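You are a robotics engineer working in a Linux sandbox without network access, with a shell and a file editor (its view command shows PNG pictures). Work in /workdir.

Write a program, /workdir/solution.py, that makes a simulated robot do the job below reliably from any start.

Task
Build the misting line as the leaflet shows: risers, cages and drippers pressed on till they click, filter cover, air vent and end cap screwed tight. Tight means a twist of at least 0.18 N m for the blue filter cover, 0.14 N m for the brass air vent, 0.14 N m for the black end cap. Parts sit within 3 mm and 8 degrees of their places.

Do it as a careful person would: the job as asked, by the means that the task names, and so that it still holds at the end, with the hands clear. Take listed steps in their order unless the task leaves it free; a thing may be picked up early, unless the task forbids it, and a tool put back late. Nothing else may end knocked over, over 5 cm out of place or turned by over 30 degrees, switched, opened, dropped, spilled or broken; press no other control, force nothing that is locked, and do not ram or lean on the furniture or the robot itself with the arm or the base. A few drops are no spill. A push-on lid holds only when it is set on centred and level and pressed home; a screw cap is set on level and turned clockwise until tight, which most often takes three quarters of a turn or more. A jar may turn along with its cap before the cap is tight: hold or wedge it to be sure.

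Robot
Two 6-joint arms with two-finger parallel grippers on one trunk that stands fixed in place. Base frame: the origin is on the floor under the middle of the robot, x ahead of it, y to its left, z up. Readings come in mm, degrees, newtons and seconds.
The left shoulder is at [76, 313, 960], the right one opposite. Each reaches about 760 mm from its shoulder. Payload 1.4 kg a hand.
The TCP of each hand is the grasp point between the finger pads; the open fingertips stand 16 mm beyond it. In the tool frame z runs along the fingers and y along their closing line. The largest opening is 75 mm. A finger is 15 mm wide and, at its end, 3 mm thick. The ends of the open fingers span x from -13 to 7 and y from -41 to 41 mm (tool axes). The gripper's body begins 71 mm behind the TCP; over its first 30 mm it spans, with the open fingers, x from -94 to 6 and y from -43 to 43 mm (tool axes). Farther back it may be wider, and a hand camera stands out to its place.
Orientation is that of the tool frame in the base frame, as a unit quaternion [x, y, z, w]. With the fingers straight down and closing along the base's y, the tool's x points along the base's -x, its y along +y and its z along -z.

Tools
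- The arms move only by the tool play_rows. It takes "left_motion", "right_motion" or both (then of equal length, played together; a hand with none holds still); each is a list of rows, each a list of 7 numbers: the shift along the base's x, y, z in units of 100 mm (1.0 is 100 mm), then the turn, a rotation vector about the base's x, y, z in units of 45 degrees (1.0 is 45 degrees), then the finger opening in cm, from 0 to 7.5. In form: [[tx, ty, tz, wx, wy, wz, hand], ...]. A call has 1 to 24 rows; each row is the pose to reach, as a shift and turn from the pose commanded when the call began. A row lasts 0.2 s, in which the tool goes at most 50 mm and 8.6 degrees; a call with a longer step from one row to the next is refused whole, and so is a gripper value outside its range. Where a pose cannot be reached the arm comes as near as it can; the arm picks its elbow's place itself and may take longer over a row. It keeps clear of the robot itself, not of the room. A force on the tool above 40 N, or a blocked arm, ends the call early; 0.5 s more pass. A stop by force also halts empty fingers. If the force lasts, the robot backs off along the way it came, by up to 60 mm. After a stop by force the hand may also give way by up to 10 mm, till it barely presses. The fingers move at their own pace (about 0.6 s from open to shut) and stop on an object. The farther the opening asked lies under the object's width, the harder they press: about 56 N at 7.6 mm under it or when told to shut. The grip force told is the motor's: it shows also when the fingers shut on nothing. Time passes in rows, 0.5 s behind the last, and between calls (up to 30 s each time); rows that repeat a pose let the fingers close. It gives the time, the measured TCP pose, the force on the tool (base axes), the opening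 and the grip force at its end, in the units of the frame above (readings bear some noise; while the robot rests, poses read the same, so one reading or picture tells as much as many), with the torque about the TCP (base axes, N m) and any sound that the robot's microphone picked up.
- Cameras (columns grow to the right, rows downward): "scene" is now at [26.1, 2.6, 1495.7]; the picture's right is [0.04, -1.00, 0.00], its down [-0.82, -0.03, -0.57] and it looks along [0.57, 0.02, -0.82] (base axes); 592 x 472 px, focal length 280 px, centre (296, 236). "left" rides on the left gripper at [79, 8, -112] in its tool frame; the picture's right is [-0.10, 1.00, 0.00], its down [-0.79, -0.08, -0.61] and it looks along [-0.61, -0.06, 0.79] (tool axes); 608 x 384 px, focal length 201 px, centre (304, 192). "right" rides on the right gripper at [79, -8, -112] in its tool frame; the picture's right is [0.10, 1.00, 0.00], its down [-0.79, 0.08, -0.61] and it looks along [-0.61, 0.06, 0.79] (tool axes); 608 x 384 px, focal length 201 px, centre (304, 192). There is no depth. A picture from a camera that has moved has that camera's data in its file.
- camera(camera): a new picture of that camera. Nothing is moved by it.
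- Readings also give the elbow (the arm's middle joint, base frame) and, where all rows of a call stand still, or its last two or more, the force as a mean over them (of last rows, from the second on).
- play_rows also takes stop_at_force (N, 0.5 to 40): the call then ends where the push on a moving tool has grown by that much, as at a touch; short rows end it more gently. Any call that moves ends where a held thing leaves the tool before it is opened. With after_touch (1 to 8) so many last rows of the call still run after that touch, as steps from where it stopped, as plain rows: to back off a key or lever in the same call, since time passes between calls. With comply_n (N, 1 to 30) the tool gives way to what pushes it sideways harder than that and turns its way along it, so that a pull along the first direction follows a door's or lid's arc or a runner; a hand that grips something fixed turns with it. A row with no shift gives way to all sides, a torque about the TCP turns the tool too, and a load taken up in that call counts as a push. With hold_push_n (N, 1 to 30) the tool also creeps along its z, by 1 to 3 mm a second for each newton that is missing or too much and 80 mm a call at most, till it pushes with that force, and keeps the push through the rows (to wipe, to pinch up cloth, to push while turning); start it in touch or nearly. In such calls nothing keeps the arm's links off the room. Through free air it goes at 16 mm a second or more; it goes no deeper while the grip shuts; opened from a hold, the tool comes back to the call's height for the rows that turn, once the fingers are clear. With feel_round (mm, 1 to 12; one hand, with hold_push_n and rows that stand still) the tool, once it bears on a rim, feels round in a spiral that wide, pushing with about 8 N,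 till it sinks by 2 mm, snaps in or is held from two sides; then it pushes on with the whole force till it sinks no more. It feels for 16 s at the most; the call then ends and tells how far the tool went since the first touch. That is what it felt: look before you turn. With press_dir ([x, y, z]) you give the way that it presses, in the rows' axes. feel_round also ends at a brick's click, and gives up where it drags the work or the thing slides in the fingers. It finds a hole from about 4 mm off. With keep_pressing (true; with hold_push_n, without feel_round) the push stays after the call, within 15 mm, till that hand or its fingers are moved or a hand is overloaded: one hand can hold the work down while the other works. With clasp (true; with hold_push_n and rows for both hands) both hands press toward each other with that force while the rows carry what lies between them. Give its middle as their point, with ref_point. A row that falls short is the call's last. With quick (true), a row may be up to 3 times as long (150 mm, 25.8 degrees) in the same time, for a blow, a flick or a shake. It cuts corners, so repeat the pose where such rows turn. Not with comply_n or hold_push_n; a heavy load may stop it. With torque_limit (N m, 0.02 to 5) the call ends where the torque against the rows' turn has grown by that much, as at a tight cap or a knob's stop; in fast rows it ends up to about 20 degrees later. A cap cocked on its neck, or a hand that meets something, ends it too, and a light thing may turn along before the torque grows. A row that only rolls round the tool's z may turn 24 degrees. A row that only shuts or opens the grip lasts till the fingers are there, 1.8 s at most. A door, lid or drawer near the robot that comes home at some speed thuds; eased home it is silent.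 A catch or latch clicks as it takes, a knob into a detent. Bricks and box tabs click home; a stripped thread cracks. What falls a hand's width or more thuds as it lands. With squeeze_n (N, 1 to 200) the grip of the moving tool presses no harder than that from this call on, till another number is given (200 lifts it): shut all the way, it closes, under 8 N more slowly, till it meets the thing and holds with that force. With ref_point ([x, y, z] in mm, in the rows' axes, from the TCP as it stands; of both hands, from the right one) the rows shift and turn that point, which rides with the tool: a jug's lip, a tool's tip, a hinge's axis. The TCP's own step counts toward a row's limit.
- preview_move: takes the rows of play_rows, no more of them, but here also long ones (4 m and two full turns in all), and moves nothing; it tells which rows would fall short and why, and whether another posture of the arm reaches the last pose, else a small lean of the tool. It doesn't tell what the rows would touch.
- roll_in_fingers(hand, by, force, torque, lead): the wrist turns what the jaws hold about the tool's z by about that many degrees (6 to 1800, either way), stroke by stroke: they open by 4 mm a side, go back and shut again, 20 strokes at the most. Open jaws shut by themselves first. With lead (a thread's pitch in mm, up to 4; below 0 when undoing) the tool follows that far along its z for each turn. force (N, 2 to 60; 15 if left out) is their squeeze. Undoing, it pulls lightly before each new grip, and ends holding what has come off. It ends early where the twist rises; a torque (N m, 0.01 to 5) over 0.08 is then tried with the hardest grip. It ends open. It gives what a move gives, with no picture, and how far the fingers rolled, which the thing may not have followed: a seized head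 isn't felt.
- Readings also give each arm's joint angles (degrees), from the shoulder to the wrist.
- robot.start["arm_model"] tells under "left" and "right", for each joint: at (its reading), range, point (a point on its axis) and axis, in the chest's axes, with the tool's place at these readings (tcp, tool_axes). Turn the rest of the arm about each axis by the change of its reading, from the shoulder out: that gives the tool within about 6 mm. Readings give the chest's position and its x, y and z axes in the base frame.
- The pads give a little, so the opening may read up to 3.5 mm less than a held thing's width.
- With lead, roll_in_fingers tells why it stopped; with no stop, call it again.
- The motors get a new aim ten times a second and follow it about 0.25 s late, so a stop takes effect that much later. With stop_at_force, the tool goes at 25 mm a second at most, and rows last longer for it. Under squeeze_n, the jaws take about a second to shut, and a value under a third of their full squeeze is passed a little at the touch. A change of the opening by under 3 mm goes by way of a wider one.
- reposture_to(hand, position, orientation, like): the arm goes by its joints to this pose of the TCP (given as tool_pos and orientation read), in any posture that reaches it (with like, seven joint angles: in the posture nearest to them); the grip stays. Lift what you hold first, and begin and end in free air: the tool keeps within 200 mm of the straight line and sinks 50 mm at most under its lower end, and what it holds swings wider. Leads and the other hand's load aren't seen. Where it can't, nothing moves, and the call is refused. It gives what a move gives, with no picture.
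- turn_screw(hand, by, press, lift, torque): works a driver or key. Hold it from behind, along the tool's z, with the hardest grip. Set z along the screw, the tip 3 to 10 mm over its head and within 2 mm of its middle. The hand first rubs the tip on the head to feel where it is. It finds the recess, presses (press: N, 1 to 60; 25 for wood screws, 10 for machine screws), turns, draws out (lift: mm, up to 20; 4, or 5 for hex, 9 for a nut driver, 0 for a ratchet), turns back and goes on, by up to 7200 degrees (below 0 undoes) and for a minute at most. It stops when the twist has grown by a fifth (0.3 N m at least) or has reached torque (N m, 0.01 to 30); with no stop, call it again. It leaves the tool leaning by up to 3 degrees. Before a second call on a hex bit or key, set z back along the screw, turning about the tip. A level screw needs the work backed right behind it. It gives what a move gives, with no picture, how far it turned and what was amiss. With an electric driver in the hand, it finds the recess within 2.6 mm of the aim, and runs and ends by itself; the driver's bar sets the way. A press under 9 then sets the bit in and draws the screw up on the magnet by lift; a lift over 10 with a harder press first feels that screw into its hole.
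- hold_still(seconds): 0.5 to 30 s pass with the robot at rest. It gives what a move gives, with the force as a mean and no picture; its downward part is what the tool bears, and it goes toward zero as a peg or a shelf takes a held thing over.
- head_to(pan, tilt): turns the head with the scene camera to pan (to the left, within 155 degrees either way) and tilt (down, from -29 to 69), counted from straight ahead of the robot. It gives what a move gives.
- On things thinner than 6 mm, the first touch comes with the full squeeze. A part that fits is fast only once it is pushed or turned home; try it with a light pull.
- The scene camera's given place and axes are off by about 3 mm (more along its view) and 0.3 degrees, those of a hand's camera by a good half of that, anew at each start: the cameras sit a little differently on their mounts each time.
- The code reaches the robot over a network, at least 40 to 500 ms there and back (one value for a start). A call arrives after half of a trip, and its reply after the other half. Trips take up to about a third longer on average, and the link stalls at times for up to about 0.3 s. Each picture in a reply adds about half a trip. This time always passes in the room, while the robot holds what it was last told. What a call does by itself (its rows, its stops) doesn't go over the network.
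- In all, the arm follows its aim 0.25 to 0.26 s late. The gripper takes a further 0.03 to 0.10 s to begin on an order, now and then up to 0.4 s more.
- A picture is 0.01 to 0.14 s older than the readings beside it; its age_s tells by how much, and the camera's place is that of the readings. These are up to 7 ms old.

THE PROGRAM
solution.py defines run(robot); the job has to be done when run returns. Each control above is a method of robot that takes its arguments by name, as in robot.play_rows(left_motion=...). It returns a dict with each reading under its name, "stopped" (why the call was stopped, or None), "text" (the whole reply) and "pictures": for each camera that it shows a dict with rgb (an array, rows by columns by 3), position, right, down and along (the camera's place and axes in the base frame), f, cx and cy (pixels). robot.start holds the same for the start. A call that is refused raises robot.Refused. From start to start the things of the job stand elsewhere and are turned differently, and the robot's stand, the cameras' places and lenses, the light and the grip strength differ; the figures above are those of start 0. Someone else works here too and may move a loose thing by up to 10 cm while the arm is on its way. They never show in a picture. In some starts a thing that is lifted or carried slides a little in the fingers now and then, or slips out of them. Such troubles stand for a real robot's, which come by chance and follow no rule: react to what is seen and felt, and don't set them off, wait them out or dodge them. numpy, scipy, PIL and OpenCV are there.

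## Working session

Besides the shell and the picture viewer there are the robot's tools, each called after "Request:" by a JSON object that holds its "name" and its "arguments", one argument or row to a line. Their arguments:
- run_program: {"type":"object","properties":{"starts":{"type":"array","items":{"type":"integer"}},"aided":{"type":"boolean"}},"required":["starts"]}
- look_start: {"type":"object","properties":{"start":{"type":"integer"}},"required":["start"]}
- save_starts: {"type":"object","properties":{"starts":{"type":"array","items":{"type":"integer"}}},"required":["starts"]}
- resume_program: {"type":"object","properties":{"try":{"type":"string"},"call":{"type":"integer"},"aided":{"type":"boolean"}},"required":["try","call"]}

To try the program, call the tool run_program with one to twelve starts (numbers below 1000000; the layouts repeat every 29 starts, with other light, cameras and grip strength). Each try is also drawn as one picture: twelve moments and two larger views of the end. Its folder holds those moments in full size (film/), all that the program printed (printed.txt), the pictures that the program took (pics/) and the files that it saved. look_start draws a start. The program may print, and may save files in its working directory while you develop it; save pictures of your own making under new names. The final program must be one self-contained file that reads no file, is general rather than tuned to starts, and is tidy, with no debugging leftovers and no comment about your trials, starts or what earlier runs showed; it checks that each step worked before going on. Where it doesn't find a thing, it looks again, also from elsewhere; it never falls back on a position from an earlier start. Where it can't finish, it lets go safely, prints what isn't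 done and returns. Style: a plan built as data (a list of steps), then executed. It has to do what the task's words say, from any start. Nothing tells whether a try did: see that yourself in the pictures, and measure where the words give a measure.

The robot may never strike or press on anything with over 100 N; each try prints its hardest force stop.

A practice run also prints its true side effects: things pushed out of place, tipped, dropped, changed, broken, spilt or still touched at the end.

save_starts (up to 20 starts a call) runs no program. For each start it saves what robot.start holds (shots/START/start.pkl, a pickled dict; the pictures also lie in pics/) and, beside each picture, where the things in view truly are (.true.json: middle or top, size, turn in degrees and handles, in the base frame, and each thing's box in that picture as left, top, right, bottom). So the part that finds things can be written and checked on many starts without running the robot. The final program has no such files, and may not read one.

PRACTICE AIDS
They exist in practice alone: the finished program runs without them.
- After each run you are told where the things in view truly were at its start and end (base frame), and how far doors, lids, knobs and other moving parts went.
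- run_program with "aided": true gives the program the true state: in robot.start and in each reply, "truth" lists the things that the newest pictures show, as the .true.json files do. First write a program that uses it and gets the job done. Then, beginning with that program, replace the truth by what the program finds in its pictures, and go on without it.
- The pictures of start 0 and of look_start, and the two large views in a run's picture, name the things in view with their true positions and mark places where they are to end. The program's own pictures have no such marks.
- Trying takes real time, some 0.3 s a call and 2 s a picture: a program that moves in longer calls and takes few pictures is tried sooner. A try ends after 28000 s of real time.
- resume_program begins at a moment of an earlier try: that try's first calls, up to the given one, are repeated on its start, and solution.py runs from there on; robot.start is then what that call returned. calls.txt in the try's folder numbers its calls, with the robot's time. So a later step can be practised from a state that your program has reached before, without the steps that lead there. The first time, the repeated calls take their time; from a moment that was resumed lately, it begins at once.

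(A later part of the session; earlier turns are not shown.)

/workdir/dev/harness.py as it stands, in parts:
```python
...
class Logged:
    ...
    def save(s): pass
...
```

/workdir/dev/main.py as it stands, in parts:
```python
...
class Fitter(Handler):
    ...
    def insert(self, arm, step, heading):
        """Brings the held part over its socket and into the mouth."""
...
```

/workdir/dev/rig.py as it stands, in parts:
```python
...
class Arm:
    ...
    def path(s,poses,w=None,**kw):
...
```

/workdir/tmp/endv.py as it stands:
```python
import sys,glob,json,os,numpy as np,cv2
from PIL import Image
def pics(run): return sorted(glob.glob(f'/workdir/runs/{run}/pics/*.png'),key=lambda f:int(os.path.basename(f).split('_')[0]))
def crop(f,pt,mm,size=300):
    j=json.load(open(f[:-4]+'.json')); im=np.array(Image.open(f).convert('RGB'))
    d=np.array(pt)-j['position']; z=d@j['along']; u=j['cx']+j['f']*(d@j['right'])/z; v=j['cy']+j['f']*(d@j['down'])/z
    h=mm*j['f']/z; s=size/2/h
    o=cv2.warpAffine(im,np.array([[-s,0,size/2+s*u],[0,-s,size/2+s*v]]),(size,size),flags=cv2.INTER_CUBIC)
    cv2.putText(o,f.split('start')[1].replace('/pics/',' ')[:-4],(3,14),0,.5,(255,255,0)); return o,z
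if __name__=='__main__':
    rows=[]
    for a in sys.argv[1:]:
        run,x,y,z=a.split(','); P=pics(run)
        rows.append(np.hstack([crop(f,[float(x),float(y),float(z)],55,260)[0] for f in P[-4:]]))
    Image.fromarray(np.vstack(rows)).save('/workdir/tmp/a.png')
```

```bash
cd /workdir && cat dev/src/8_job.py
```

```text
# ---------------------------------------------------------------- fitting

# One part to fit. Its socket is on the manifold, x from the filter, or on the part of an earlier step.
# The part's foot enters the socket at the height mouth and ends at the height seat.
Step = namedtuple("Step", "name kind host x mouth seat fastening twist", defaults=[0.0])
LAY, CLICK, SCREW = "lay", "click", "screw"
THREAD, PITCH = 6, 2        # how far a cap comes down while it is screwed on, in all and in a turn
TWIST_MARGIN = 0.3          # what the joints' friction may add to a torque reading
ATTEMPTS = 9
STROKE = np.radians(np.arange(-60, 61, 5))
SEARCH = np.mgrid[-4:4.1:0.2, -4:4.1:0.2].reshape(2, -1).T


class Fitter(Handler):
    """Carries out the steps."""

    def __init__(self, robot):
        super().__init__(robot)
        self.parts = {kind: self.world.of_kind(kind)[0] for kind in ("manifold", *PACKED)}

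    def socket(self, step, height):
        return carry(self.parts[step.host].pose, [step.x, 0, height])

    def placing(self, step, part):
        """The part's pose from its seat."""
        return pose((-step.x, 0, -step.seat)) @ inverse(self.parts[step.host].pose) @ part.pose

    def overhang(self, step):
        """How far the parts fitted before stand out of the socket."""
        mouth = self.socket(step, step.mouth)
        return max([0] + [part.pose[2, 3] + height_of(part.kind) - mouth[2] for part in self.world.bodies
                          if part.fitted and np.linalg.norm(part.pose[:2, 3] - mouth[:2]) < 10])

    def ending(self, step):
        def stance(arm, part, hold):
            rise = step.mouth - step.seat + self.overhang(step) + 26
            best = self.stance(arm, part, hold, pose(self.socket(step, step.seat)), PARTING, rise)
            if best and step.fastening == SCREW:
                low, high = self.stroke(arm, part, hold, step, best[1])
                return (best[0] + 2 / (high - low), best[1]) if high - low > 24 * DEG else None
            return best
        return stance

    def fetch(self, step):
        """Gets a part for the step into a hand, by way of the table where no hand reaches both places."""
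        for arm in self.arms:
            if arm.load:
                stance = fit_to_insert(arm.load.local) and self.ending(step)(arm, arm.load, arm.load.local)
                if stance:
                    return arm, stance[1]
                self.put_back(arm)
        for _ in range(3):
            if not self.stock(step.kind) or any(part.fallen for part in self.world.of_kind(step.kind)):
                self.search(step.kind)
            way, place = self.route(self.stock(step.kind), self.ending(step))
            note('way', arm=way.arm.side, cost=way.cost, angles=np.degrees([np.arccos(-way.hold[2, 2]), *way[4:]]), place=place if place is None else np.r_[place[:3, 3], place[:3, 2]], sign=-way.hold[0, 2])  # DEV
            self.pick(way)
            if place is None:
                return way.arm, way.end
            self.set_down(way.arm, place, way.end)
        raise Trouble(f"the {step.kind} can't be brought to its place")

    def put_back(self, arm):
        """Puts the held part into its holder, or on a free spot of the table."""
        part = arm.load
        note('put back', part=part)  # DEV
        if part.home and part.home[0].known:
            holder, (x, _, seat) = part.home[0], part.home[1][:3, 3]
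            step = Step("", part.kind, holder.kind, x, height_of(holder.kind), seat, LAY)
            stance = self.ending(step)(arm, part, part.local)
            if stance:
                self.insert(arm, step, stance[1])
                self.push_home(arm, step)
                self.open_on(arm, part)
                part.put(*part.home, IN_HOLE)
                return self.rise(arm, part)
        for place, _ in itertools.chain(self.free_places(part), self.free_places(part, lying=True)):
            stance = self.stance(arm, part, part.local, place)
            if stance:
                return self.set_down(arm, place, stance[1], trusted=False)
        raise Trouble(f"there is no place to put the {part.kind} down")

    def insert(self, arm, step, heading):
        """Brings the held part over its socket and into the mouth."""
        def target(height):
            return bringing(arm.load.local, self.socket(step, step.mouth) + UP * height, heading)

        clear, self.heard = self.overhang(step), ""
        self.travel(arm, target(clear + 24))
        self.inspect(arm)
        if clear:
            self.move(arm, target(clear + 9), 10)
            self.settle(arm, target(clear + 5), 1.0, 2.5)
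        self.move(arm, target(8), 8)
        self.settle(arm, target(4.5), 1.2, 2.5, 3)
        chance, drift = np.exp(-0.5 * ((SEARCH @ rot(UP * heading)[:2, :2] / [1.2, 0.7]) ** 2).sum(1)), np.zeros(2)
        for count in range(14):
            if count % 2 == 0:
                self.inspect(arm)
            self.dbg = self.socket(step, step.mouth)  # DEV
            aim = SEARCH[cv2.GaussianBlur(chance.reshape(41, 41), (0, 0), 2.5).argmax()] - drift
            landed = self.tap(arm, self.socket(step, step.mouth) + [*aim, 0], heading, min(step.mouth - step.seat, 6))
            if landed is None:
                return
            chance *= 1 - 0.7 * np.exp(-(np.linalg.norm(SEARCH - aim - landed, axis=1) / 0.7) ** 4)
            drift += (np.clip(landed, -2, 2) - drift) / min(count + 2, 4)
        self.move(arm, target(clear + 24), 10)
        if step.name:
            self.put_back(arm)
        raise Trouble(f"the {step.kind} doesn't go in")

    def tap(self, arm, mouth, heading, depth):
        """Touches the part down lightly. If it stays on the rim, lifts it again and tells where it landed."""
        def place():
            return arm.load.pose[:3, 3] - mouth

        landing = arm.angles(bringing(arm.load.local, mouth, heading), arm.here(), margin=0.1)
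        if landing is None:
            raise Trouble("out of reach")
        self.settle(arm, lambda: arm.pose_at(arm.nodded(landing, np.clip(place()[2], 2.5, 5))), 0.45, 1.5, 4)
        aim = place()  # DEV
        self.nod(arm, -place()[2] - 3.5)
        touched = place()
        if touched[2] > -0.55 * depth:
            self.push(arm, arm.nodded(arm.here(), -max(touched[2], 0)), 1.5)
        pressed = place()
        note('in' if pressed[2] < -0.55 * depth else 'rim', aim=aim, nod=touched, at=pressed, want=(mouth - self.dbg)[:2], force=arm.force, elbow=arm.q[2] / DEG)  # DEV
        if pressed[2] < -0.55 * depth:
            return None
        self.relax(arm)
        self.nod(arm, 4.5 - place()[2])
        return (0.7 * touched + 0.3 * pressed)[:2]

    def push_home(self, arm, step, regrip=True):
        """Presses the part straight down, a little harder each time, until it has clicked or is seen to be down."""
        def down():
            place = self.placing(step, part)[:3, 3] - UP * rest
            return np.hypot(*place[:2]) < 2.8 and place[2] < (4.5 if step.fastening == LAY else 2.8)

        part, rest, clicks = arm.load, THREAD * (step.fastening == SCREW), step.fastening == CLICK
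        seated = bringing(part.local, self.socket(step, step.seat + rest), heading_of(arm.pose))
        self.follow(arm, arm.straight(arm.here(), raised(seated, 2), 5, 0.1), bearing=0.5)
        for force in (2, 4, 7):
            self.push(arm, arm.angles(seated, arm.here(), margin=-1), force)
            if not clicks:
                self.look(arm)
            note('push', n=force, at=self.placing(step, part)[:3, 3] - UP * rest, force=arm.force, heard=self.heard, part=part)  # DEV
            if "snap" in self.heard if clicks else down():
                return
            if force > 2 and (not clicks or self.placing(step, part)[2, 3] > 6):
                break
        if clicks and regrip:
            self.inspect(arm)
            if down() and (part.score or 0) > 0.5:      # it is cocked in its hole, and rights itself when let go
                self.open_on(arm, part)
                self.grip(arm, 0)
                arm.hold(part, inverse(arm.pose) @ pose(self.socket(step, step.seat + 1)))
                note('regrip', width=arm.width)  # DEV
                return self.push_home(arm, step, regrip=False)
        raise Trouble(f"the {step.kind} doesn't go home")

    def stroke(self, arm, cap, hold, step, heading):
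        """The headings between which the hand can swing about a cap, with room and with its elbow bent."""
        free = [self.ease(arm, bringing(hold, self.socket(step, step.seat), heading + swing),
                          GRIPS[cap.kind][1] + PARTING, [cap], 12, BENT) is not None for swing in STROKE]
        middle = len(STROKE) // 2
        left, right = ((side + [False]).index(False) for side in (free[middle + 1:], free[middle - 1::-1]))
        return heading + STROKE[middle - right], heading + STROKE[middle + left]

    def swing(self, arm, cap, hold, end, speed, **options):
        """Swings the hand about a cap, to a heading; slowly where the elbow has far to go."""
        start, q = heading_of(arm.pose), arm.here()
        for rows in abs(end - start) / speed / DEG * np.array([1, 1.4, 2]):
            headings = start + (end - start) * eased(rows)
            path = arm.along(q, [bringing(hold, cap.pose[:3, 3], heading) for heading in headings])
            if path is None or np.abs(np.diff(path, axis=0))[:, 2].max() < 0.75 * speed * DEG:
                break
        return self.follow(arm, path and path + path[-1:] * 2, **options)

    def screw(self, arm, step, cap):
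        """Turns a cap clockwise, stroke by stroke, until it is tight. The fingers begin and end open."""
        hold, turned = holding(cap.kind, np.arccos(-arm.pose[2, 2])), 0
        low, high = self.stroke(arm, cap, hold, step, heading_of(arm.pose))
        note('stroke', range=np.degrees([low, high]), tilt=np.arccos(-arm.pose[2, 2]) / DEG)  # DEV
        if high - low < 19 * DEG:
            raise Trouble(f"there is no room to turn the {cap.kind}")
        for count in range(int(1700 * DEG / (high - low + 0.1) * 1.3)):
            self.swing(arm, cap, hold, high, 7)
            if count < 2 or count % 4 == 0:
                self.look(arm)
            self.settle(arm, bringing(hold, cap.pose[:3, 3], high), 1.5, 2.5, 3)
            self.grip(arm, 0)
            if abs(arm.width + 1.4 - GRIPS[cap.kind][1]) > 3:
                self.open_on(arm, cap)
                raise Trouble(f"the grip on the {cap.kind} is wrong")
            start, tight = heading_of(arm.pose), False
            while not tight and heading_of(arm.pose) > low + 12 * DEG:
                if not self.swing(arm, cap, hold, low + 3 * DEG, 5, lead=0, bearing=1.5,
                                  torque_limit=0.3 if turned > 800 * DEG else 0.45)["stopped"]:
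                    break
                tight = self.tighten(arm, step, cap, low)
            turn = start - heading_of(arm.pose)
            turned += turn
            note('turn', turned=turned / DEG, part=cap, at=self.placing(step, cap)[:3, 3], off=carry(arm.pose, PINCH) - carry(cap.pose, UP * GRIPS[cap.kind][0]), torque=arm.torque, force=arm.force, w=arm.width)  # DEV
            cap.local = raised(cap.local, -min(PITCH * turn / (2 * np.pi), max(self.placing(step, cap)[2, 3], 0)))
            cap.loosen(spread(0, 0.3, 0))
            self.open_on(arm, cap)
            if tight:
                return
        raise Trouble(f"the {cap.kind} doesn't get tight")

    def tighten(self, arm, step, cap, low):
        """Turns on by small steps. Tells whether the twist has risen well above what is asked."""
        for count in range(10):
            if heading_of(arm.pose) < low or count > 3 and arm.torque[2] < 0.15:
                break
            nudge = gap(arm.pose, swung(arm.pose, cap.pose[:3, 3], -2.5 * DEG))
            self.send(arm, [nudge / 2] + [nudge] * 4)
            note('tighten', heading=heading_of(arm.pose) / DEG, torque=arm.torque, heard=self.heard)  # DEV
            if arm.torque[2] > step.twist + TWIST_MARGIN:
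                return True
        return False

    def begun(self, step):
        """The Way to a cap that an earlier attempt has left on its thread, or None."""
        caps = [cap for cap in self.stock(step.kind) if step.fastening == SCREW and not cap.held
                and np.linalg.norm(self.placing(step, cap)[:3, 3] - UP * THREAD / 2) < THREAD]
        return self.way(caps, self.at(), self.ending(step)) if caps else None

    def fit(self, step):
        host, seat, way = self.parts[step.host], pose((step.x, 0, step.seat)), self.begun(step)
        if way:
            arm, part = way.arm, way.part
            self.approach(way)
        else:
            arm, heading = self.fetch(step)
            part = arm.load
            self.insert(arm, step, heading)
            self.push_home(arm, step)
            self.open_on(arm, part)
            part.put(host, raised(seat, THREAD), spread(0.3, 0.7, 1), spread(0.5, 1.5, 2))
        if step.fastening == SCREW:
            self.screw(arm, step, part)
        part.put(host, seat, spread(0.4, 1, 1.5), spread(2, 5, 5))
        if step.fastening == CLICK:
            self.accept(step, part)
        self.rise(arm, part)
        note('left', part=part, at=self.placing(step, part)[:3, 3], lean=np.degrees(self.placing(step, part)[:2, 2]))  # DEV
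        if not part.fitted:
            self.confirm(arm, step, part)

    def accept(self, step, part):
        part.fitted, self.parts[step.name] = True, part
        seat = part.local if step.fastening == LAY else pose((step.x, 0, step.seat))
        part.put(part.parent, seat, spread(0.3, 0.3, 0.7))

    def confirm(self, arm, step, part):
        """Makes sure by sight that a part which has been let go sits in its place."""
        for again in (True, False):
            place = self.placing(step, part)
            if (part.score or 0) > 0.33 and np.linalg.norm(place[:3, 3]) < 3 and place[2, 2] > np.cos(8 * DEG):
                return self.accept(step, part)
            if again:
                self.rise(arm, part)
        if part.missed():
            part.lose(fallen=True)
        raise Trouble(f"the {step.kind} doesn't sit in its place")

    def recover(self, empty):
        """After a trouble: lifts the hands clear, and puts down what has slipped or, if asked, all that they hold."""
        for arm in self.arms:
            slipped = arm.slipped()
            if slipped:
                self.call("hold_still", seconds=1)
                note('SLIP', part=arm.load, width=arm.width, at=arm.load.pose[:3, 3], heard=self.heard)  # DEV
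                if arm.width > SHUT:
                    arm.dangle()
                else:
                    part, arm.load = arm.load, None
                    part.lose(fallen=True)
                    self.open_on(arm, part)
            if self.world.room(carry(arm.pose, arm.points()), [arm.load]).min() < 20:
                self.relax(arm)
                if not arm.load and arm.opening == 0:
                    self.grip(arm, max(arm.width + PARTING, 20))
                floor = carry(arm.pose, arm.points())[:, 2].min() + 40
                self.follow(arm, self.lifted(arm, arm.here(), arm.points(), floor))
                self.recognise(self.look(arm))
            if arm.load and (empty or slipped):
                self.put_back(arm)

    def carry_out(self, step):
        """Tries a step until it has worked, or too often. Tells whether it is done."""
        for attempt in range(ATTEMPTS):
            try:
                if attempt:
                    self.recover(empty=attempt % 2 == 0)
                if not self.surveyed:
                    self.survey()
                if step.name not in self.parts:
                    self.fit(step)
                return True
            except Trouble as trouble:
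                print(f"{step.name}: {trouble}")
                note('trouble', step=step.name, what=str(trouble), heard=self.heard)  # DEV
        return False

    def leave(self):
        """Puts down what the hands still hold, and takes them clear of everything."""
        for arm in self.arms:
            for last in (False, False, True):
                try:
                    if arm.load and last:
                        self.open_on(arm, arm.load)
                    self.recover(empty=True)
                    self.park(arm)
                    break
                except Trouble as trouble:
                    print(f"{arm.side} hand: {trouble}")


COLOURS = {"green": GREEN_PORT, "yellow": YELLOW_PORT, "blue": BLUE_PORT}
PLAN = [
    Step("seal", "seal", "manifold", FILTER, 72, 55.5, LAY),
    Step("screen", "screen", "manifold", FILTER, 72, 55, LAY),
    Step("cover", "cover", "manifold", FILTER, 72, 60, SCREW, 0.18),
    Step("end cap", "end cap", "manifold", END, 64, 52, SCREW, 0.14),
    Step("vent", "vent", "manifold", VENT, 63, 51.5, SCREW, 0.14),
    *[Step(f"dripper {n + 1}", "dripper", "manifold", x, 62, 48.5, CLICK) for n, x in enumerate(RED_PORTS)],
    *[Step(f"{colour} riser", f"{colour} riser", "manifold", x, 62, 48.5, CLICK) for colour, x in COLOURS.items()],
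    *[Step(f"{colour} nozzle", "nozzle", f"{colour} riser", 0, 87.8, 78.3, LAY) for colour in COLOURS],
    *[Step(f"{colour} spinner", "spinner", f"{colour} nozzle", 0, 28.1, 20, LAY) for colour in COLOURS],
    *[Step(f"{colour} cage", "cage", f"{colour} riser", 0, 87.8, 78.3, CLICK) for colour in COLOURS],
]


def run(robot):
    fitter = Fitter(robot)
    left = list(itertools.dropwhile(fitter.carry_out, PLAN))
    fitter.leave()
    print("Not done: " + ", ".join(step.name for step in left) if left else "The misting line is built.")
```

```bash
cd /workdir && cat > tmp/seq.py <<'E'
import sys; sys.path.insert(0,'/workdir/tmp')
from endv import *
run=sys.argv[1]; a,b=int(sys.argv[2]),int(sys.argv[3]); pt=[float(v) for v in sys.argv[4].split(',')]; mm=float(sys.argv[5])
ims=[crop(f,pt,mm,240)[0] for f in pics(run) if a<=int(os.path.basename(f).split('_')[0])<=b]
while len(ims)%5: ims.append(0*ims[0])
Image.fromarray(np.vstack([np.hstack(ims[i:i+5]) for i in range(0,len(ims),5)])).save('/workdir/tmp/a.png')
E
python3 tmp/seq.py 053_start6020 977 1036 625,40,895 45; sed -n 975,1040p runs/053_start6020/calls.txt | tr '\n' ';'
```

```text
975 1896.6 s play_rows;976 1896.8 s camera;977 1898.5 s play_rows;978 1900.0 s play_rows;979 1901.5 s play_rows;980 1903.0 s play_rows;981 1904.4 s play_rows;982 1904.6 s camera;983 1906.3 s play_rows;984 1908.0 s play_rows;985 1909.5 s play_rows;986 1911.6 s play_rows;987 1911.8 s camera;988 1913.1 s reposture_to;989 1914.6 s play_rows;990 1916.3 s play_rows;991 1916.4 s camera;992 1921.4 s play_rows;993 1922.6 s head_to;994 1922.8 s camera;995 1928.4 s play_rows;996 1928.5 s camera;997 1933.8 s play_rows;998 1937.9 s play_rows;999 1938.1 s camera;1000 1942.5 s play_rows;1001 1943.7 s head_to;1002 1943.9 s camera;1003 1949.5 s play_rows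;1004 1949.6 s camera;1005 1953.0 s play_rows;1006 1953.2 s camera;1007 1958.8 s play_rows;1008 1960.2 s head_to;1009 1960.3 s camera;1010 1965.9 s play_rows;1011 1966.0 s camera;1012 1971.5 s play_rows;1013 1975.3 s play_rows;1014 1975.5 s camera;1015 1977.3 s play_rows;1016 1980.8 s play_rows;1017 1981.1 s camera;1018 1983.9 s play_rows;1019 1984.1 s camera;1020 1990.0 s play_rows;1021 1995.3 s play_rows;1022 1995.4 s camera;1023 2000.0 s play_rows;1024 2000.2 s camera;1025 2005.7 s play_rows;1026 2005.9 s camera;1027 2010.5 s play_rows;1028 2010.6 s camera;1029 2015.1 s play_rows;1030 2015.3 s camera;1031 2019.9 s play_rows;1032 2020.0 s camera;1033 2024.4 s play_rows;1034 2024.6 s camera;1035 2029.0 s play_rows;1036 2029.2 s camera;1037 2034.3 s play_rows;1038 2034.4 s camera;1039 2040.0 s play_rows;
```

View /workdir/tmp/a.png

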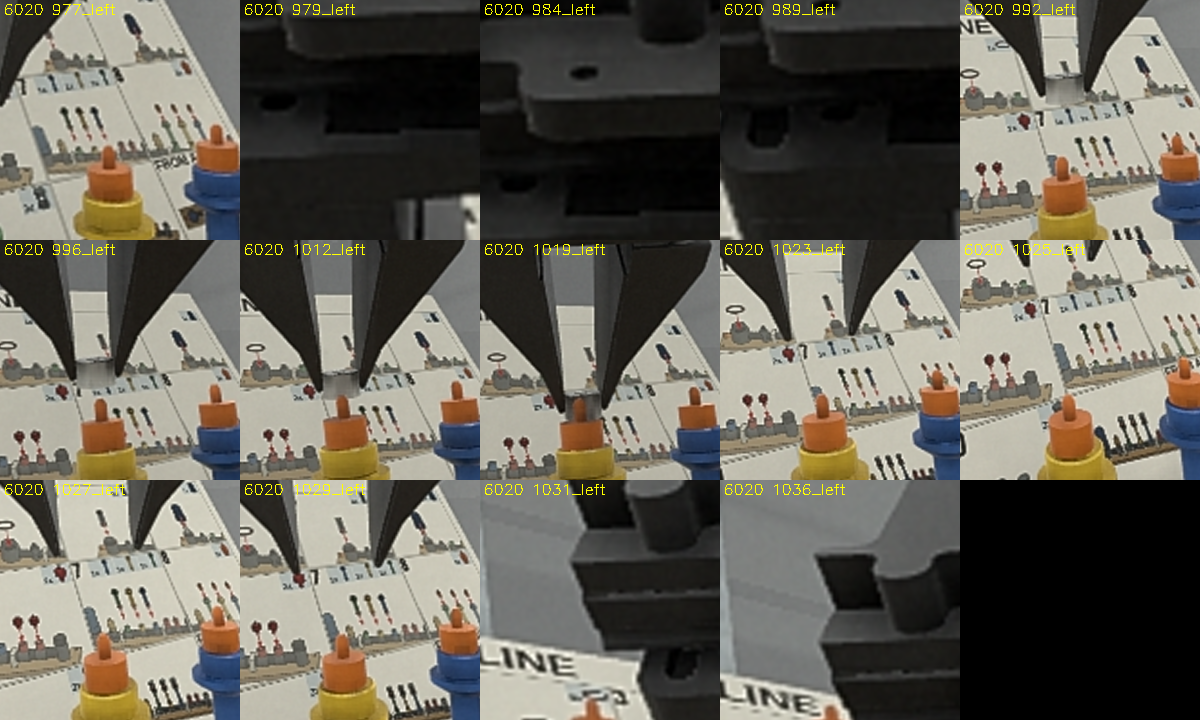

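```bash
cd /workdir && cat > tmp/seq2.py <<'E'
import sys; sys.path.insert(0,'/workdir/tmp')
from endv import *
run=sys.argv[1]; ims=[]
for n in sys.argv[2].split(','):
    f=glob.glob(f'/workdir/runs/{run}/pics/{n}_*.png')[0]
    im=np.array(Image.open(f).convert('RGB')); 
    x0,y0,w=[int(v) for v in sys.argv[3].split(',')]
    o=cv2.resize(im[y0:y0+w,x0:x0+w][::-1,::-1],(390,390),interpolation=cv2.INTER_CUBIC)
    cv2.putText(o,n,(3,14),0,.5,(255,255,0)); ims.append(o)
while len(ims)%4: ims.append(0*ims[0])
Image.fromarray(np.vstack([np.hstack(ims[i:i+4]) for i in range(0,len(ims),4)])).save('/workdir/tmp/a.png')
E
python3 tmp/seq2.py 053_start6020 961,966,973,977,992,996,1012,1019,1044,1050,1055,1059 260,125,90; sed -n 925,975p runs/053_start6020/calls.txt | tr '\n' ';'
```

```text
925 1822.7 s camera;926 1824.4 s play_rows;927 1825.9 s play_rows;928 1827.4 s play_rows;929 1827.6 s camera;930 1829.3 s play_rows;931 1830.8 s play_rows;932 1832.5 s play_rows;933 1834.5 s play_rows;934 1835.4 s reposture_to;935 1837.2 s play_rows;936 1838.6 s play_rows;937 1840.1 s play_rows;938 1841.6 s play_rows;939 1843.1 s play_rows;940 1844.8 s play_rows;941 1846.9 s play_rows;942 1847.8 s reposture_to;943 1849.5 s play_rows;944 1849.6 s camera;945 1851.3 s play_rows;946 1852.8 s play_rows;947 1854.5 s play_rows;948 1856.5 s play_rows;949 1858.0 s play_rows;950 1860.2 s play_rows;951 1860.3 s camera;952 1861.5 s reposture_to;953 1863.0 s play_rows;954 1864.7 s play_rows;955 1865.0 s camera;956 1866.9 s play_rows;957 1867.1 s camera;958 1870.2 s play_rows;959 1870.3 s camera;960 1873.5 s play_rows;961 1873.7 s camera;962 1878.7 s play_rows;963 1878.8 s camera;964 1880.5 s play_rows;965 1882.0 s play_rows;966 1883.5 s play_rows;967 1885.0 s play_rows;968 1885.1 s camera;969 1887.0 s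 play_rows;970 1888.5 s play_rows;971 1889.9 s play_rows;972 1891.6 s play_rows;973 1891.8 s camera;974 1893.7 s play_rows;975 1896.6 s play_rows;
```

View /workdir/tmp/a.png

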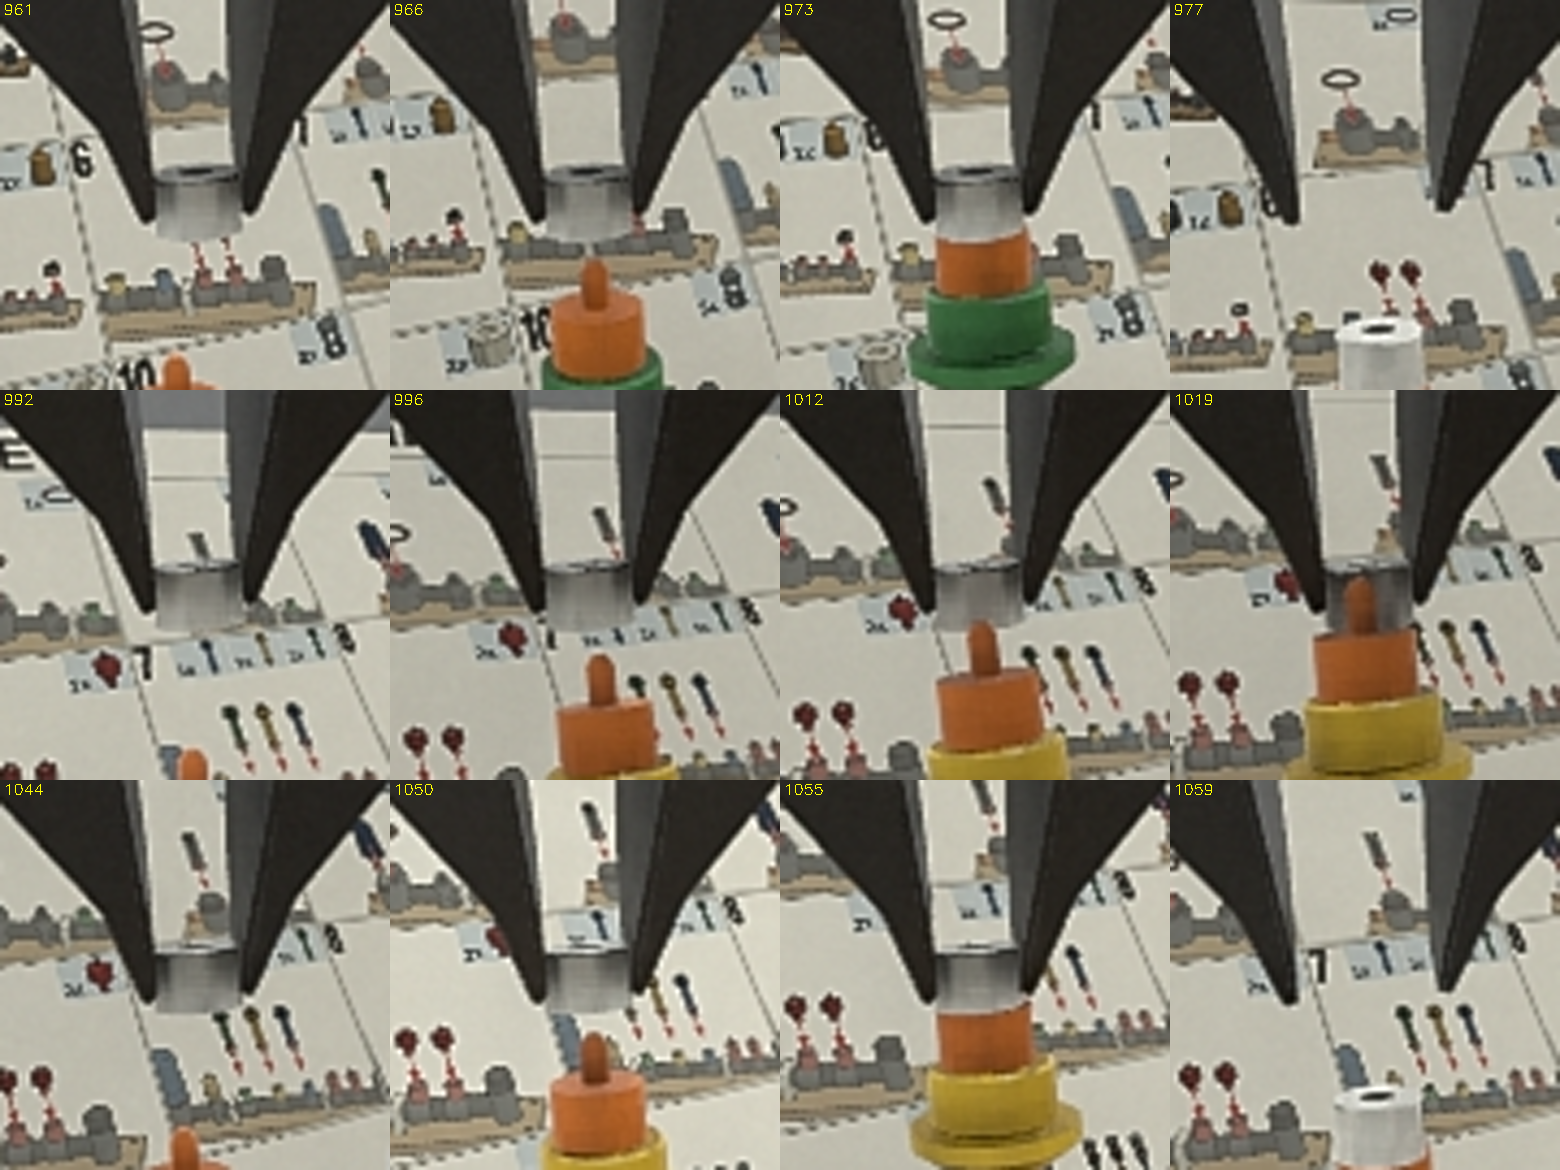

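```bash
cd /workdir && cat dev/src/7_handling.py
```

```text
# ---------------------------------------------------------------- picking and placing

# A hold is the pose of a part in the tool's frame; start and end are the hand's headings at the ends of a carry.
Way = namedtuple("Way", "cost part arm hold start end")
SWINGS = np.radians([0, 6, -6, 12, -12, 25, -25, 40, -40, 55, -55, 70, -70, 90, -90])
TILTS = np.radians([35, 40, 30, 45, 25, 50, 55, 20, 58, 61, 63, 65, 67])
ANY_TILTS = np.radians([side * tilt for tilt in (90, 75, 105, 60, 120, 50, 135, 150, 35) for side in (1, -1)])
CANTS = np.radians([0, -30, 30])
CROSSWISE = np.radians([90, -90, 135, -135, 45, -45])       # ways to lay a part down for a new grip
AWKWARD = 2.8   # the cost from which a carry in two stages is considered
GAPE = 13       # how much wider than a part the fingers open to take it
PARTING = 8     # and to let it go


def holding(kind, tilt, cant=0.0):
    """The hold on an upright part of fingers that lean like that; canted fingers take it lower."""
    R = tool_axes(0, tilt, cant)
    return inverse(pose(UP * (GRIPS[kind][0] - 5 * abs(cant)) - R @ PINCH, R))


def bringing(hold, foot, heading):
    """The tool's pose that sets a part, held like that, upright with its foot there."""
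    R = tool_axes(heading, 0)
    R = aiming(R @ hold[:3, 2], UP) @ R
    return pose(foot - R @ hold[:3, 3], R)


def fit_to_insert(hold):
    """Whether a hold is square, and from the part's top."""
    return abs(hold[1, 2]) < 0.1 and hold[0, 2] < 0 and hold[2, 2] < -0.3


def laid(part, spot, yaw, lean):
    """The pose of a part that leans like that and touches the table, with its middle over a spot."""
    T = pose(R=rot(UP * yaw) @ rot([0, lean, 0])) @ pose(-UP * height_of(part.kind) / 2)
    return pose(spot - UP * part.corners(T)[:, 2].min()) @ T


def remembered(stance):
    """The same function of a hand, a part and a hold, worked out only once for each."""
    known = {}

    def lookup(arm, part, hold):
        key = (arm, part, hold.tobytes())
        if key not in known:
            known[key] = stance(arm, part, hold)
        return known[key]
    return lookup


def headroom(part):
    """How far a part rises above its pinch."""
    return part.corners(part.footing())[:, 2].max() - carry(part.footing(), UP * GRIPS[part.kind][0])[2]


class Handler(Rig):
    """Picks parts up and brings them to places."""

    def ease(self, arm, T, width, ignore, rise, bend=0):
        """How awkward it is to come straight down to a pose: 0 at best, None if it can't be done."""
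        q = arm.angles(T)
        top = None if q is None else arm.angles(raised(T, rise), q)
        if top is None or q[2] < bend:
            return None
        points, share = hand_points(round(width), arm.mount[1, 3]), 1.5
        need = np.minimum(0.2 + 0.12 * np.linalg.norm(points - PINCH - points * [0, 1, 0], axis=1), 11)
        for height in (0, 12, 30, 55, 85):
            share = min(share, (self.world.room(carry(raised(T, height), points), ignore) / need).min())
            if share < 0.5:
                return None
        risk = sum(3 * np.exp(-np.sum((gap(T, at) / [50, 50, 150, 0.8, 0.8, 0.8]) ** 2)) for at in self.blocked)
        return 1.5 - share + risk + (max(0.0, 62 - min(q[2], top[2]) / DEG) / 24) ** 2

    @staticmethod
    def headings(arm, hold, place):
        """The headings to try for a part at a place, the cheapest first, each with its cost."""
        ahead = arm.chain.heading(place[:3, 3])
        if place[2, 2] == 1:
            return [(0.25 * abs(swing), ahead + swing + np.arctan(hold[1, 2] / hold[0, 2])) for swing in SWINGS]
        poses = [(place @ bringing(hold, 0, heading), heading) for heading in np.radians(range(0, 360, 7))]
        return sorted((2 * abs(T[2, 1]) + 0.25 * np.arccos(np.cos(heading_of(T) - ahead)), heading)
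                      for T, heading in poses if T[2, 2] < -0.35 and abs(T[2, 1]) < 0.45)

    def stance(self, arm, part, hold, place, gape=GAPE, rise=40):
        """The cost and the heading of the best way to hold the part at a place, or None."""
        best = None
        for cost, heading in self.headings(arm, hold, place):
            if best and cost > best[0]:
                break
            awkward = self.ease(arm, place @ bringing(hold, 0, heading), GRIPS[part.kind][1] + gape, [part], rise)
            if awkward is not None and (not best or cost + awkward < best[0]):
                best = (cost + awkward, heading)
        return best

    def at(self, place=None):
        """Gives the stances of a hand, a part and a hold at a place, or where the part is."""
        def stance(arm, part, hold):
            return self.stance(arm, part, hold, part.footing() if place is None else place)
        return remembered(stance)

    def way(self, parts, beginning, ending, cant=0.0, tilts=TILTS):
        """The best Way to carry one of the parts; beginning and ending give the stances at its two ends."""
        best = None
        for tilt, arm in itertools.product(tilts, self.arms):
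            cost, hold = 0.6 * abs(abs(tilt) - tilts[0]), holding(parts[0].kind, tilt, cant)
            if best and cost > best.cost:
                continue
            starts = [(beginning(arm, part, hold), part) for part in parts]
            start, part = min([pair for pair in starts if pair[0]], key=lambda pair: pair[0], default=(None, None))
            end = start and ending(arm, part, hold)
            if end and (not best or cost + start[0] + end[0] < best.cost):
                best = Way(cost + start[0] + end[0], part, arm, hold, start[1], end[1])
        return best

    def stock(self, kind):
        return [part for part in self.world.of_kind(kind) if part.known and not part.fitted]

    def around(self, spot):
        """Pictures of a spot from one side after another."""
        arms = sorted(self.arms, key=lambda arm: np.linalg.norm(arm.chain.points[0] - spot))
        swings = np.radians([-40, 0, 40, -70, 70, -20, 20] + self.world.rng.uniform(-10, 10, 7))
        return filter(None, (self.look_at(arm, spot, 190, swing) for arm in arms for swing in swings))

    def glance(self, spot):
        return next(self.around(spot), None)

    def views(self, spots):
        """Pictures of some spots, then of the whole table: with the head's camera, and with the hands'."""
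        yield from filter(None, map(self.glance, spots))
        for pan, tilt in HEAD_POSES:
            for arm in self.arms:
                self.park(arm)
            self.turn_head(pan, tilt)
            yield self.recognise(self.look())
        for arm, lookouts in zip(self.arms, LOOKOUTS):
            for x, y in lookouts:
                yield from filter(None, [self.look_at(arm, carry(self.world.line.pose, [x, y, 0]), 230)])

    def search(self, kind):
        """Looks around until there is a part of a kind to take, and until any that has fallen is found."""
        parts, examined = self.world.of_kind(kind), []
        for view in self.views([np.r_[part.lost_at[:2], TABLE] for part in parts if part.fallen]):
            for part in parts:
                for spot in traces(view, part)[:2] + [part.lost_at] if part.fallen else ():
                    if part.fallen and all(np.linalg.norm(spot - other) > 25 for other in examined):
                        examined.append(spot)
                        self.examine(part, spot)
            missing = [part.parent or part for part in parts if not (part.known or part.fallen)]
            for _, T in self.world.proposals(view, missing[0])[:2] if missing and not view.camera.parent else ():
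                if not self.stock(kind):
                    self.glance(T[:3, 3])
            if self.stock(kind) and not any(part.fallen for part in parts):
                return
        for part in parts:      # what wasn't found as fallen may stand, and the other way round
            part.fallen, part.not_at = not (part.known or part.fallen), []
            part.leeway = 0 if part.known else min(part.leeway + 0.025, 0.12)
        if not self.stock(kind):
            raise Trouble(f"no {kind} is in sight")

    def examine(self, part, spot):
        """Looks at a spot from several sides, to see whether a fallen part is there, and how it lies."""
        views, clear, lost_at = [], 0, part.lost_at
        for view in self.around(spot):
            views.append(view)
            to = spot - view.pose[:3, 3]
            clear += cast(view.solids, view.pose[:3, 3], unit([to]))[0][0] > np.linalg.norm(to) - 20
            if clear == 3:
                break
        place = locate(views, part, spot) if len(views) > 1 else None
        note('examine', spot=spot, views=len(views), found=place is not None, fit=np.array(part.dbg[1:]) if len(views) > 1 else None, foot=place if place is None else place[:3, 3], axis=place if place is None else place[:3, 2])  # DEV
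        if place is not None and self.world.could_rest(part, place):
            part.tumble(place)
            scores = [part.score or 0 for _ in itertools.islice(self.around(part.corners().mean(0)), 3)]
            note('verify', scores=np.array(scores), foot=part.pose[:3, 3] if part.known else None, axis=part.pose[:3, 2] if part.known else None)  # DEV
            if part.known and max(scores, default=0) > 0.42:
                return part.stand()
            part.local, part.fallen, part.lost_at = None, True, lost_at

    def free_places(self, part, lying=False):
        """Places on the table with room around them, those in easiest reach of both hands first.

        Each is a pair of poses: where the part is let go, and where it comes to rest.
        """
        spots = np.array([(x, y, TABLE) for x in range(370, 560, 15) for y in range(-300, 301, 15)], float)
        room = np.min([self.world.room(spots + [x, y, 8], [part], floor=False)
                       for x, y in ((0, 0), (-25, 0), (0, 22), (0, -22))], axis=0)
        spots = spots[room > 27]
        while len(spots):
            spot = spots[np.argmin(np.linalg.norm(spots[:, :2] - [430, 0], axis=1))]
            spots = spots[np.linalg.norm(spots - spot, axis=1) > 55]
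            yield (pose(spot),) * 2
            for yaw in CROSSWISE if lying else ():
                level, tipped = (laid(part, spot, yaw, lean * DEG) for lean in (90, 120))
                if self.world.room(part.corners(level), [part], floor=False).min() > 12:
                    yield from ((level, level), (tipped, level))

    def stopovers(self, part, here, ending, cant):
        """Carries by way of the table: the cost of each, its first Way, and the place where that ends."""
        tilts = ANY_TILTS if part.tumbled else TILTS
        if self.way([part], here, lambda *_: (0, 0), cant, tilts):
            for place, rest in itertools.islice(self.free_places(part, part.tumbled), 70):
                first = self.way([part], here, self.at(place), cant, tilts)
                second = first and self.way([part], self.at(rest), ending)
                if second:
                    yield first.cost + second.cost + 0.5 + abs(cant) + (place is not rest), first, place

    def route(self, parts, ending):
        """The best Way for one of the parts. Where one carry is too awkward, it ends at a place on the table."""
        here, ending = self.at(), remembered(ending)
        direct = self.way(parts, here, ending)
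        best = (direct.cost if direct else np.inf, direct, None)
        for cant, part in itertools.product(CANTS, parts):
            if best[0] > AWKWARD + 2 * (part.tumbled and best[2] is not None):
                options = itertools.islice(self.stopovers(part, here, ending, cant), 5 if part.tumbled else 1)
                best = min([best, *options], key=lambda option: option[0])
        if best[1] is None:
            for spot in [part.pose[:3, 3] for part in parts]:       # the model may be wrong about them
                self.glance(spot)
            raise Trouble(f"no way to bring a {parts[0].kind} to its place")
        return best[1:]

    def approach(self, way):
        """Brings the open fingers down around a part."""
        part, arm, width = way.part, way.arm, GRIPS[way.part.kind][1]
        above = headroom(part) + 22

        def target(height=0.0):
            return raised(part.footing() @ bringing(way.hold, 0, way.start), height)

        self.clear_for(arm)
        self.travel(arm, target(above + 6), width + GAPE)
        planned = part.pose[:3, 3]
        self.recognise(self.look(arm))
        note('hover', part=part, moved=part.pose[:3, 3] - planned if part.known else None)  # DEV
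        if not part.known or part.misses or np.linalg.norm(part.pose[:3, 3] - planned) > 8:
            raise Trouble(f"the {part.kind} isn't where it was")
        self.settle(arm, target(above), 1.5, 5)
        self.move(arm, target(7), 12)
        self.settle(arm, target(1), 1.0, 1.5)
        self.look(arm)
        note('around', part=part, off=gap(arm.pose, target())[:3])  # DEV
        if part.missed():
            part.sure = False
            raise Trouble(f"the {part.kind} isn't between the fingers")
        if not self.settle(arm, target(), 0.8, 0.9, 11):
            raise Trouble(f"the hand doesn't come to rest at the {part.kind}")
        note('rest', off=gap(arm.pose, target())[:3], elbow=arm.q[2] / DEG)  # DEV

    def pick(self, way):
        part, arm = way.part, way.arm
        self.approach(way)
        local, opening, canted = inverse(arm.pose) @ part.pose, arm.opening, abs(way.hold[1, 2]) > 0.1
        self.grip(arm, 0, 200)
        note('grip', width=arm.width)  # DEV
        if abs(arm.width + 1.4 - GRIPS[part.kind][1]) > (2.4 if fit_to_insert(way.hold) else 8):
            self.grip(arm, opening)
            self.rise(arm, part)
            part.lose(fallen=True)
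            raise Trouble(f"the grip on the {part.kind} is wrong")
        if part.parent and part.parent.kind in PACKED:
            part.parent.loosen(spread(1.5, 0, 0, 1))
        arm.hold(part, local, canted)
        self.move(arm, raised(arm.pose, 24), 8)
        self.inspect(arm)

    def inspect(self, arm):
        """Makes sure that the hand still holds its part, and measures how."""
        part = arm.load
        before = part.local  # DEV
        if arm.slipped():
            raise Trouble(f"the {part.kind} has slipped")
        self.look(arm)
        if part.missed():
            note('unseen', part=part)  # DEV
            part.put(arm, arm.gripped, part.slack / 9, 4 * part.slack)
            self.look(arm)
            part.slack = part.slack / 4
        note('held', part=part, width=arm.width, shift=gap(before, part.local) * [1, 1, 1, 57, 57, 57])  # DEV

    def open_on(self, arm, part):
        self.relax(arm)
        self.grip(arm, max(GRIPS[part.kind][1], arm.width) + PARTING)
        arm.load = None

    def rise(self, arm, part):
        """Lifts the open fingers off a part, and looks at it."""
        self.move(arm, raised(arm.pose, headroom(part) + 25), 10)
        self.look(arm)

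    def set_down(self, arm, place, heading, trusted=True):
        """Lets the held part go on the table. Unless it is trusted and seen to stand, it is to be examined anew."""
        def target(height):
            return raised(place @ bringing(part.local, 0, heading), height)

        part = arm.load
        self.travel(arm, target(22))
        self.inspect(arm)
        self.move(arm, target(3), 8)
        self.settle(arm, target(2), 3, 2)
        self.push(arm, arm.nodded(arm.here(), TABLE - part.corners()[:, 2].min()), 1.5)
        self.open_on(arm, part)
        part.tumble(pose([*part.pose[:2, 3], place[2, 3]], place[:3, :3]))
        part.stand()
        self.rise(arm, part)
        if part.tumbled or part.missed() or not trusted:
            part.lose(fallen=True)
```

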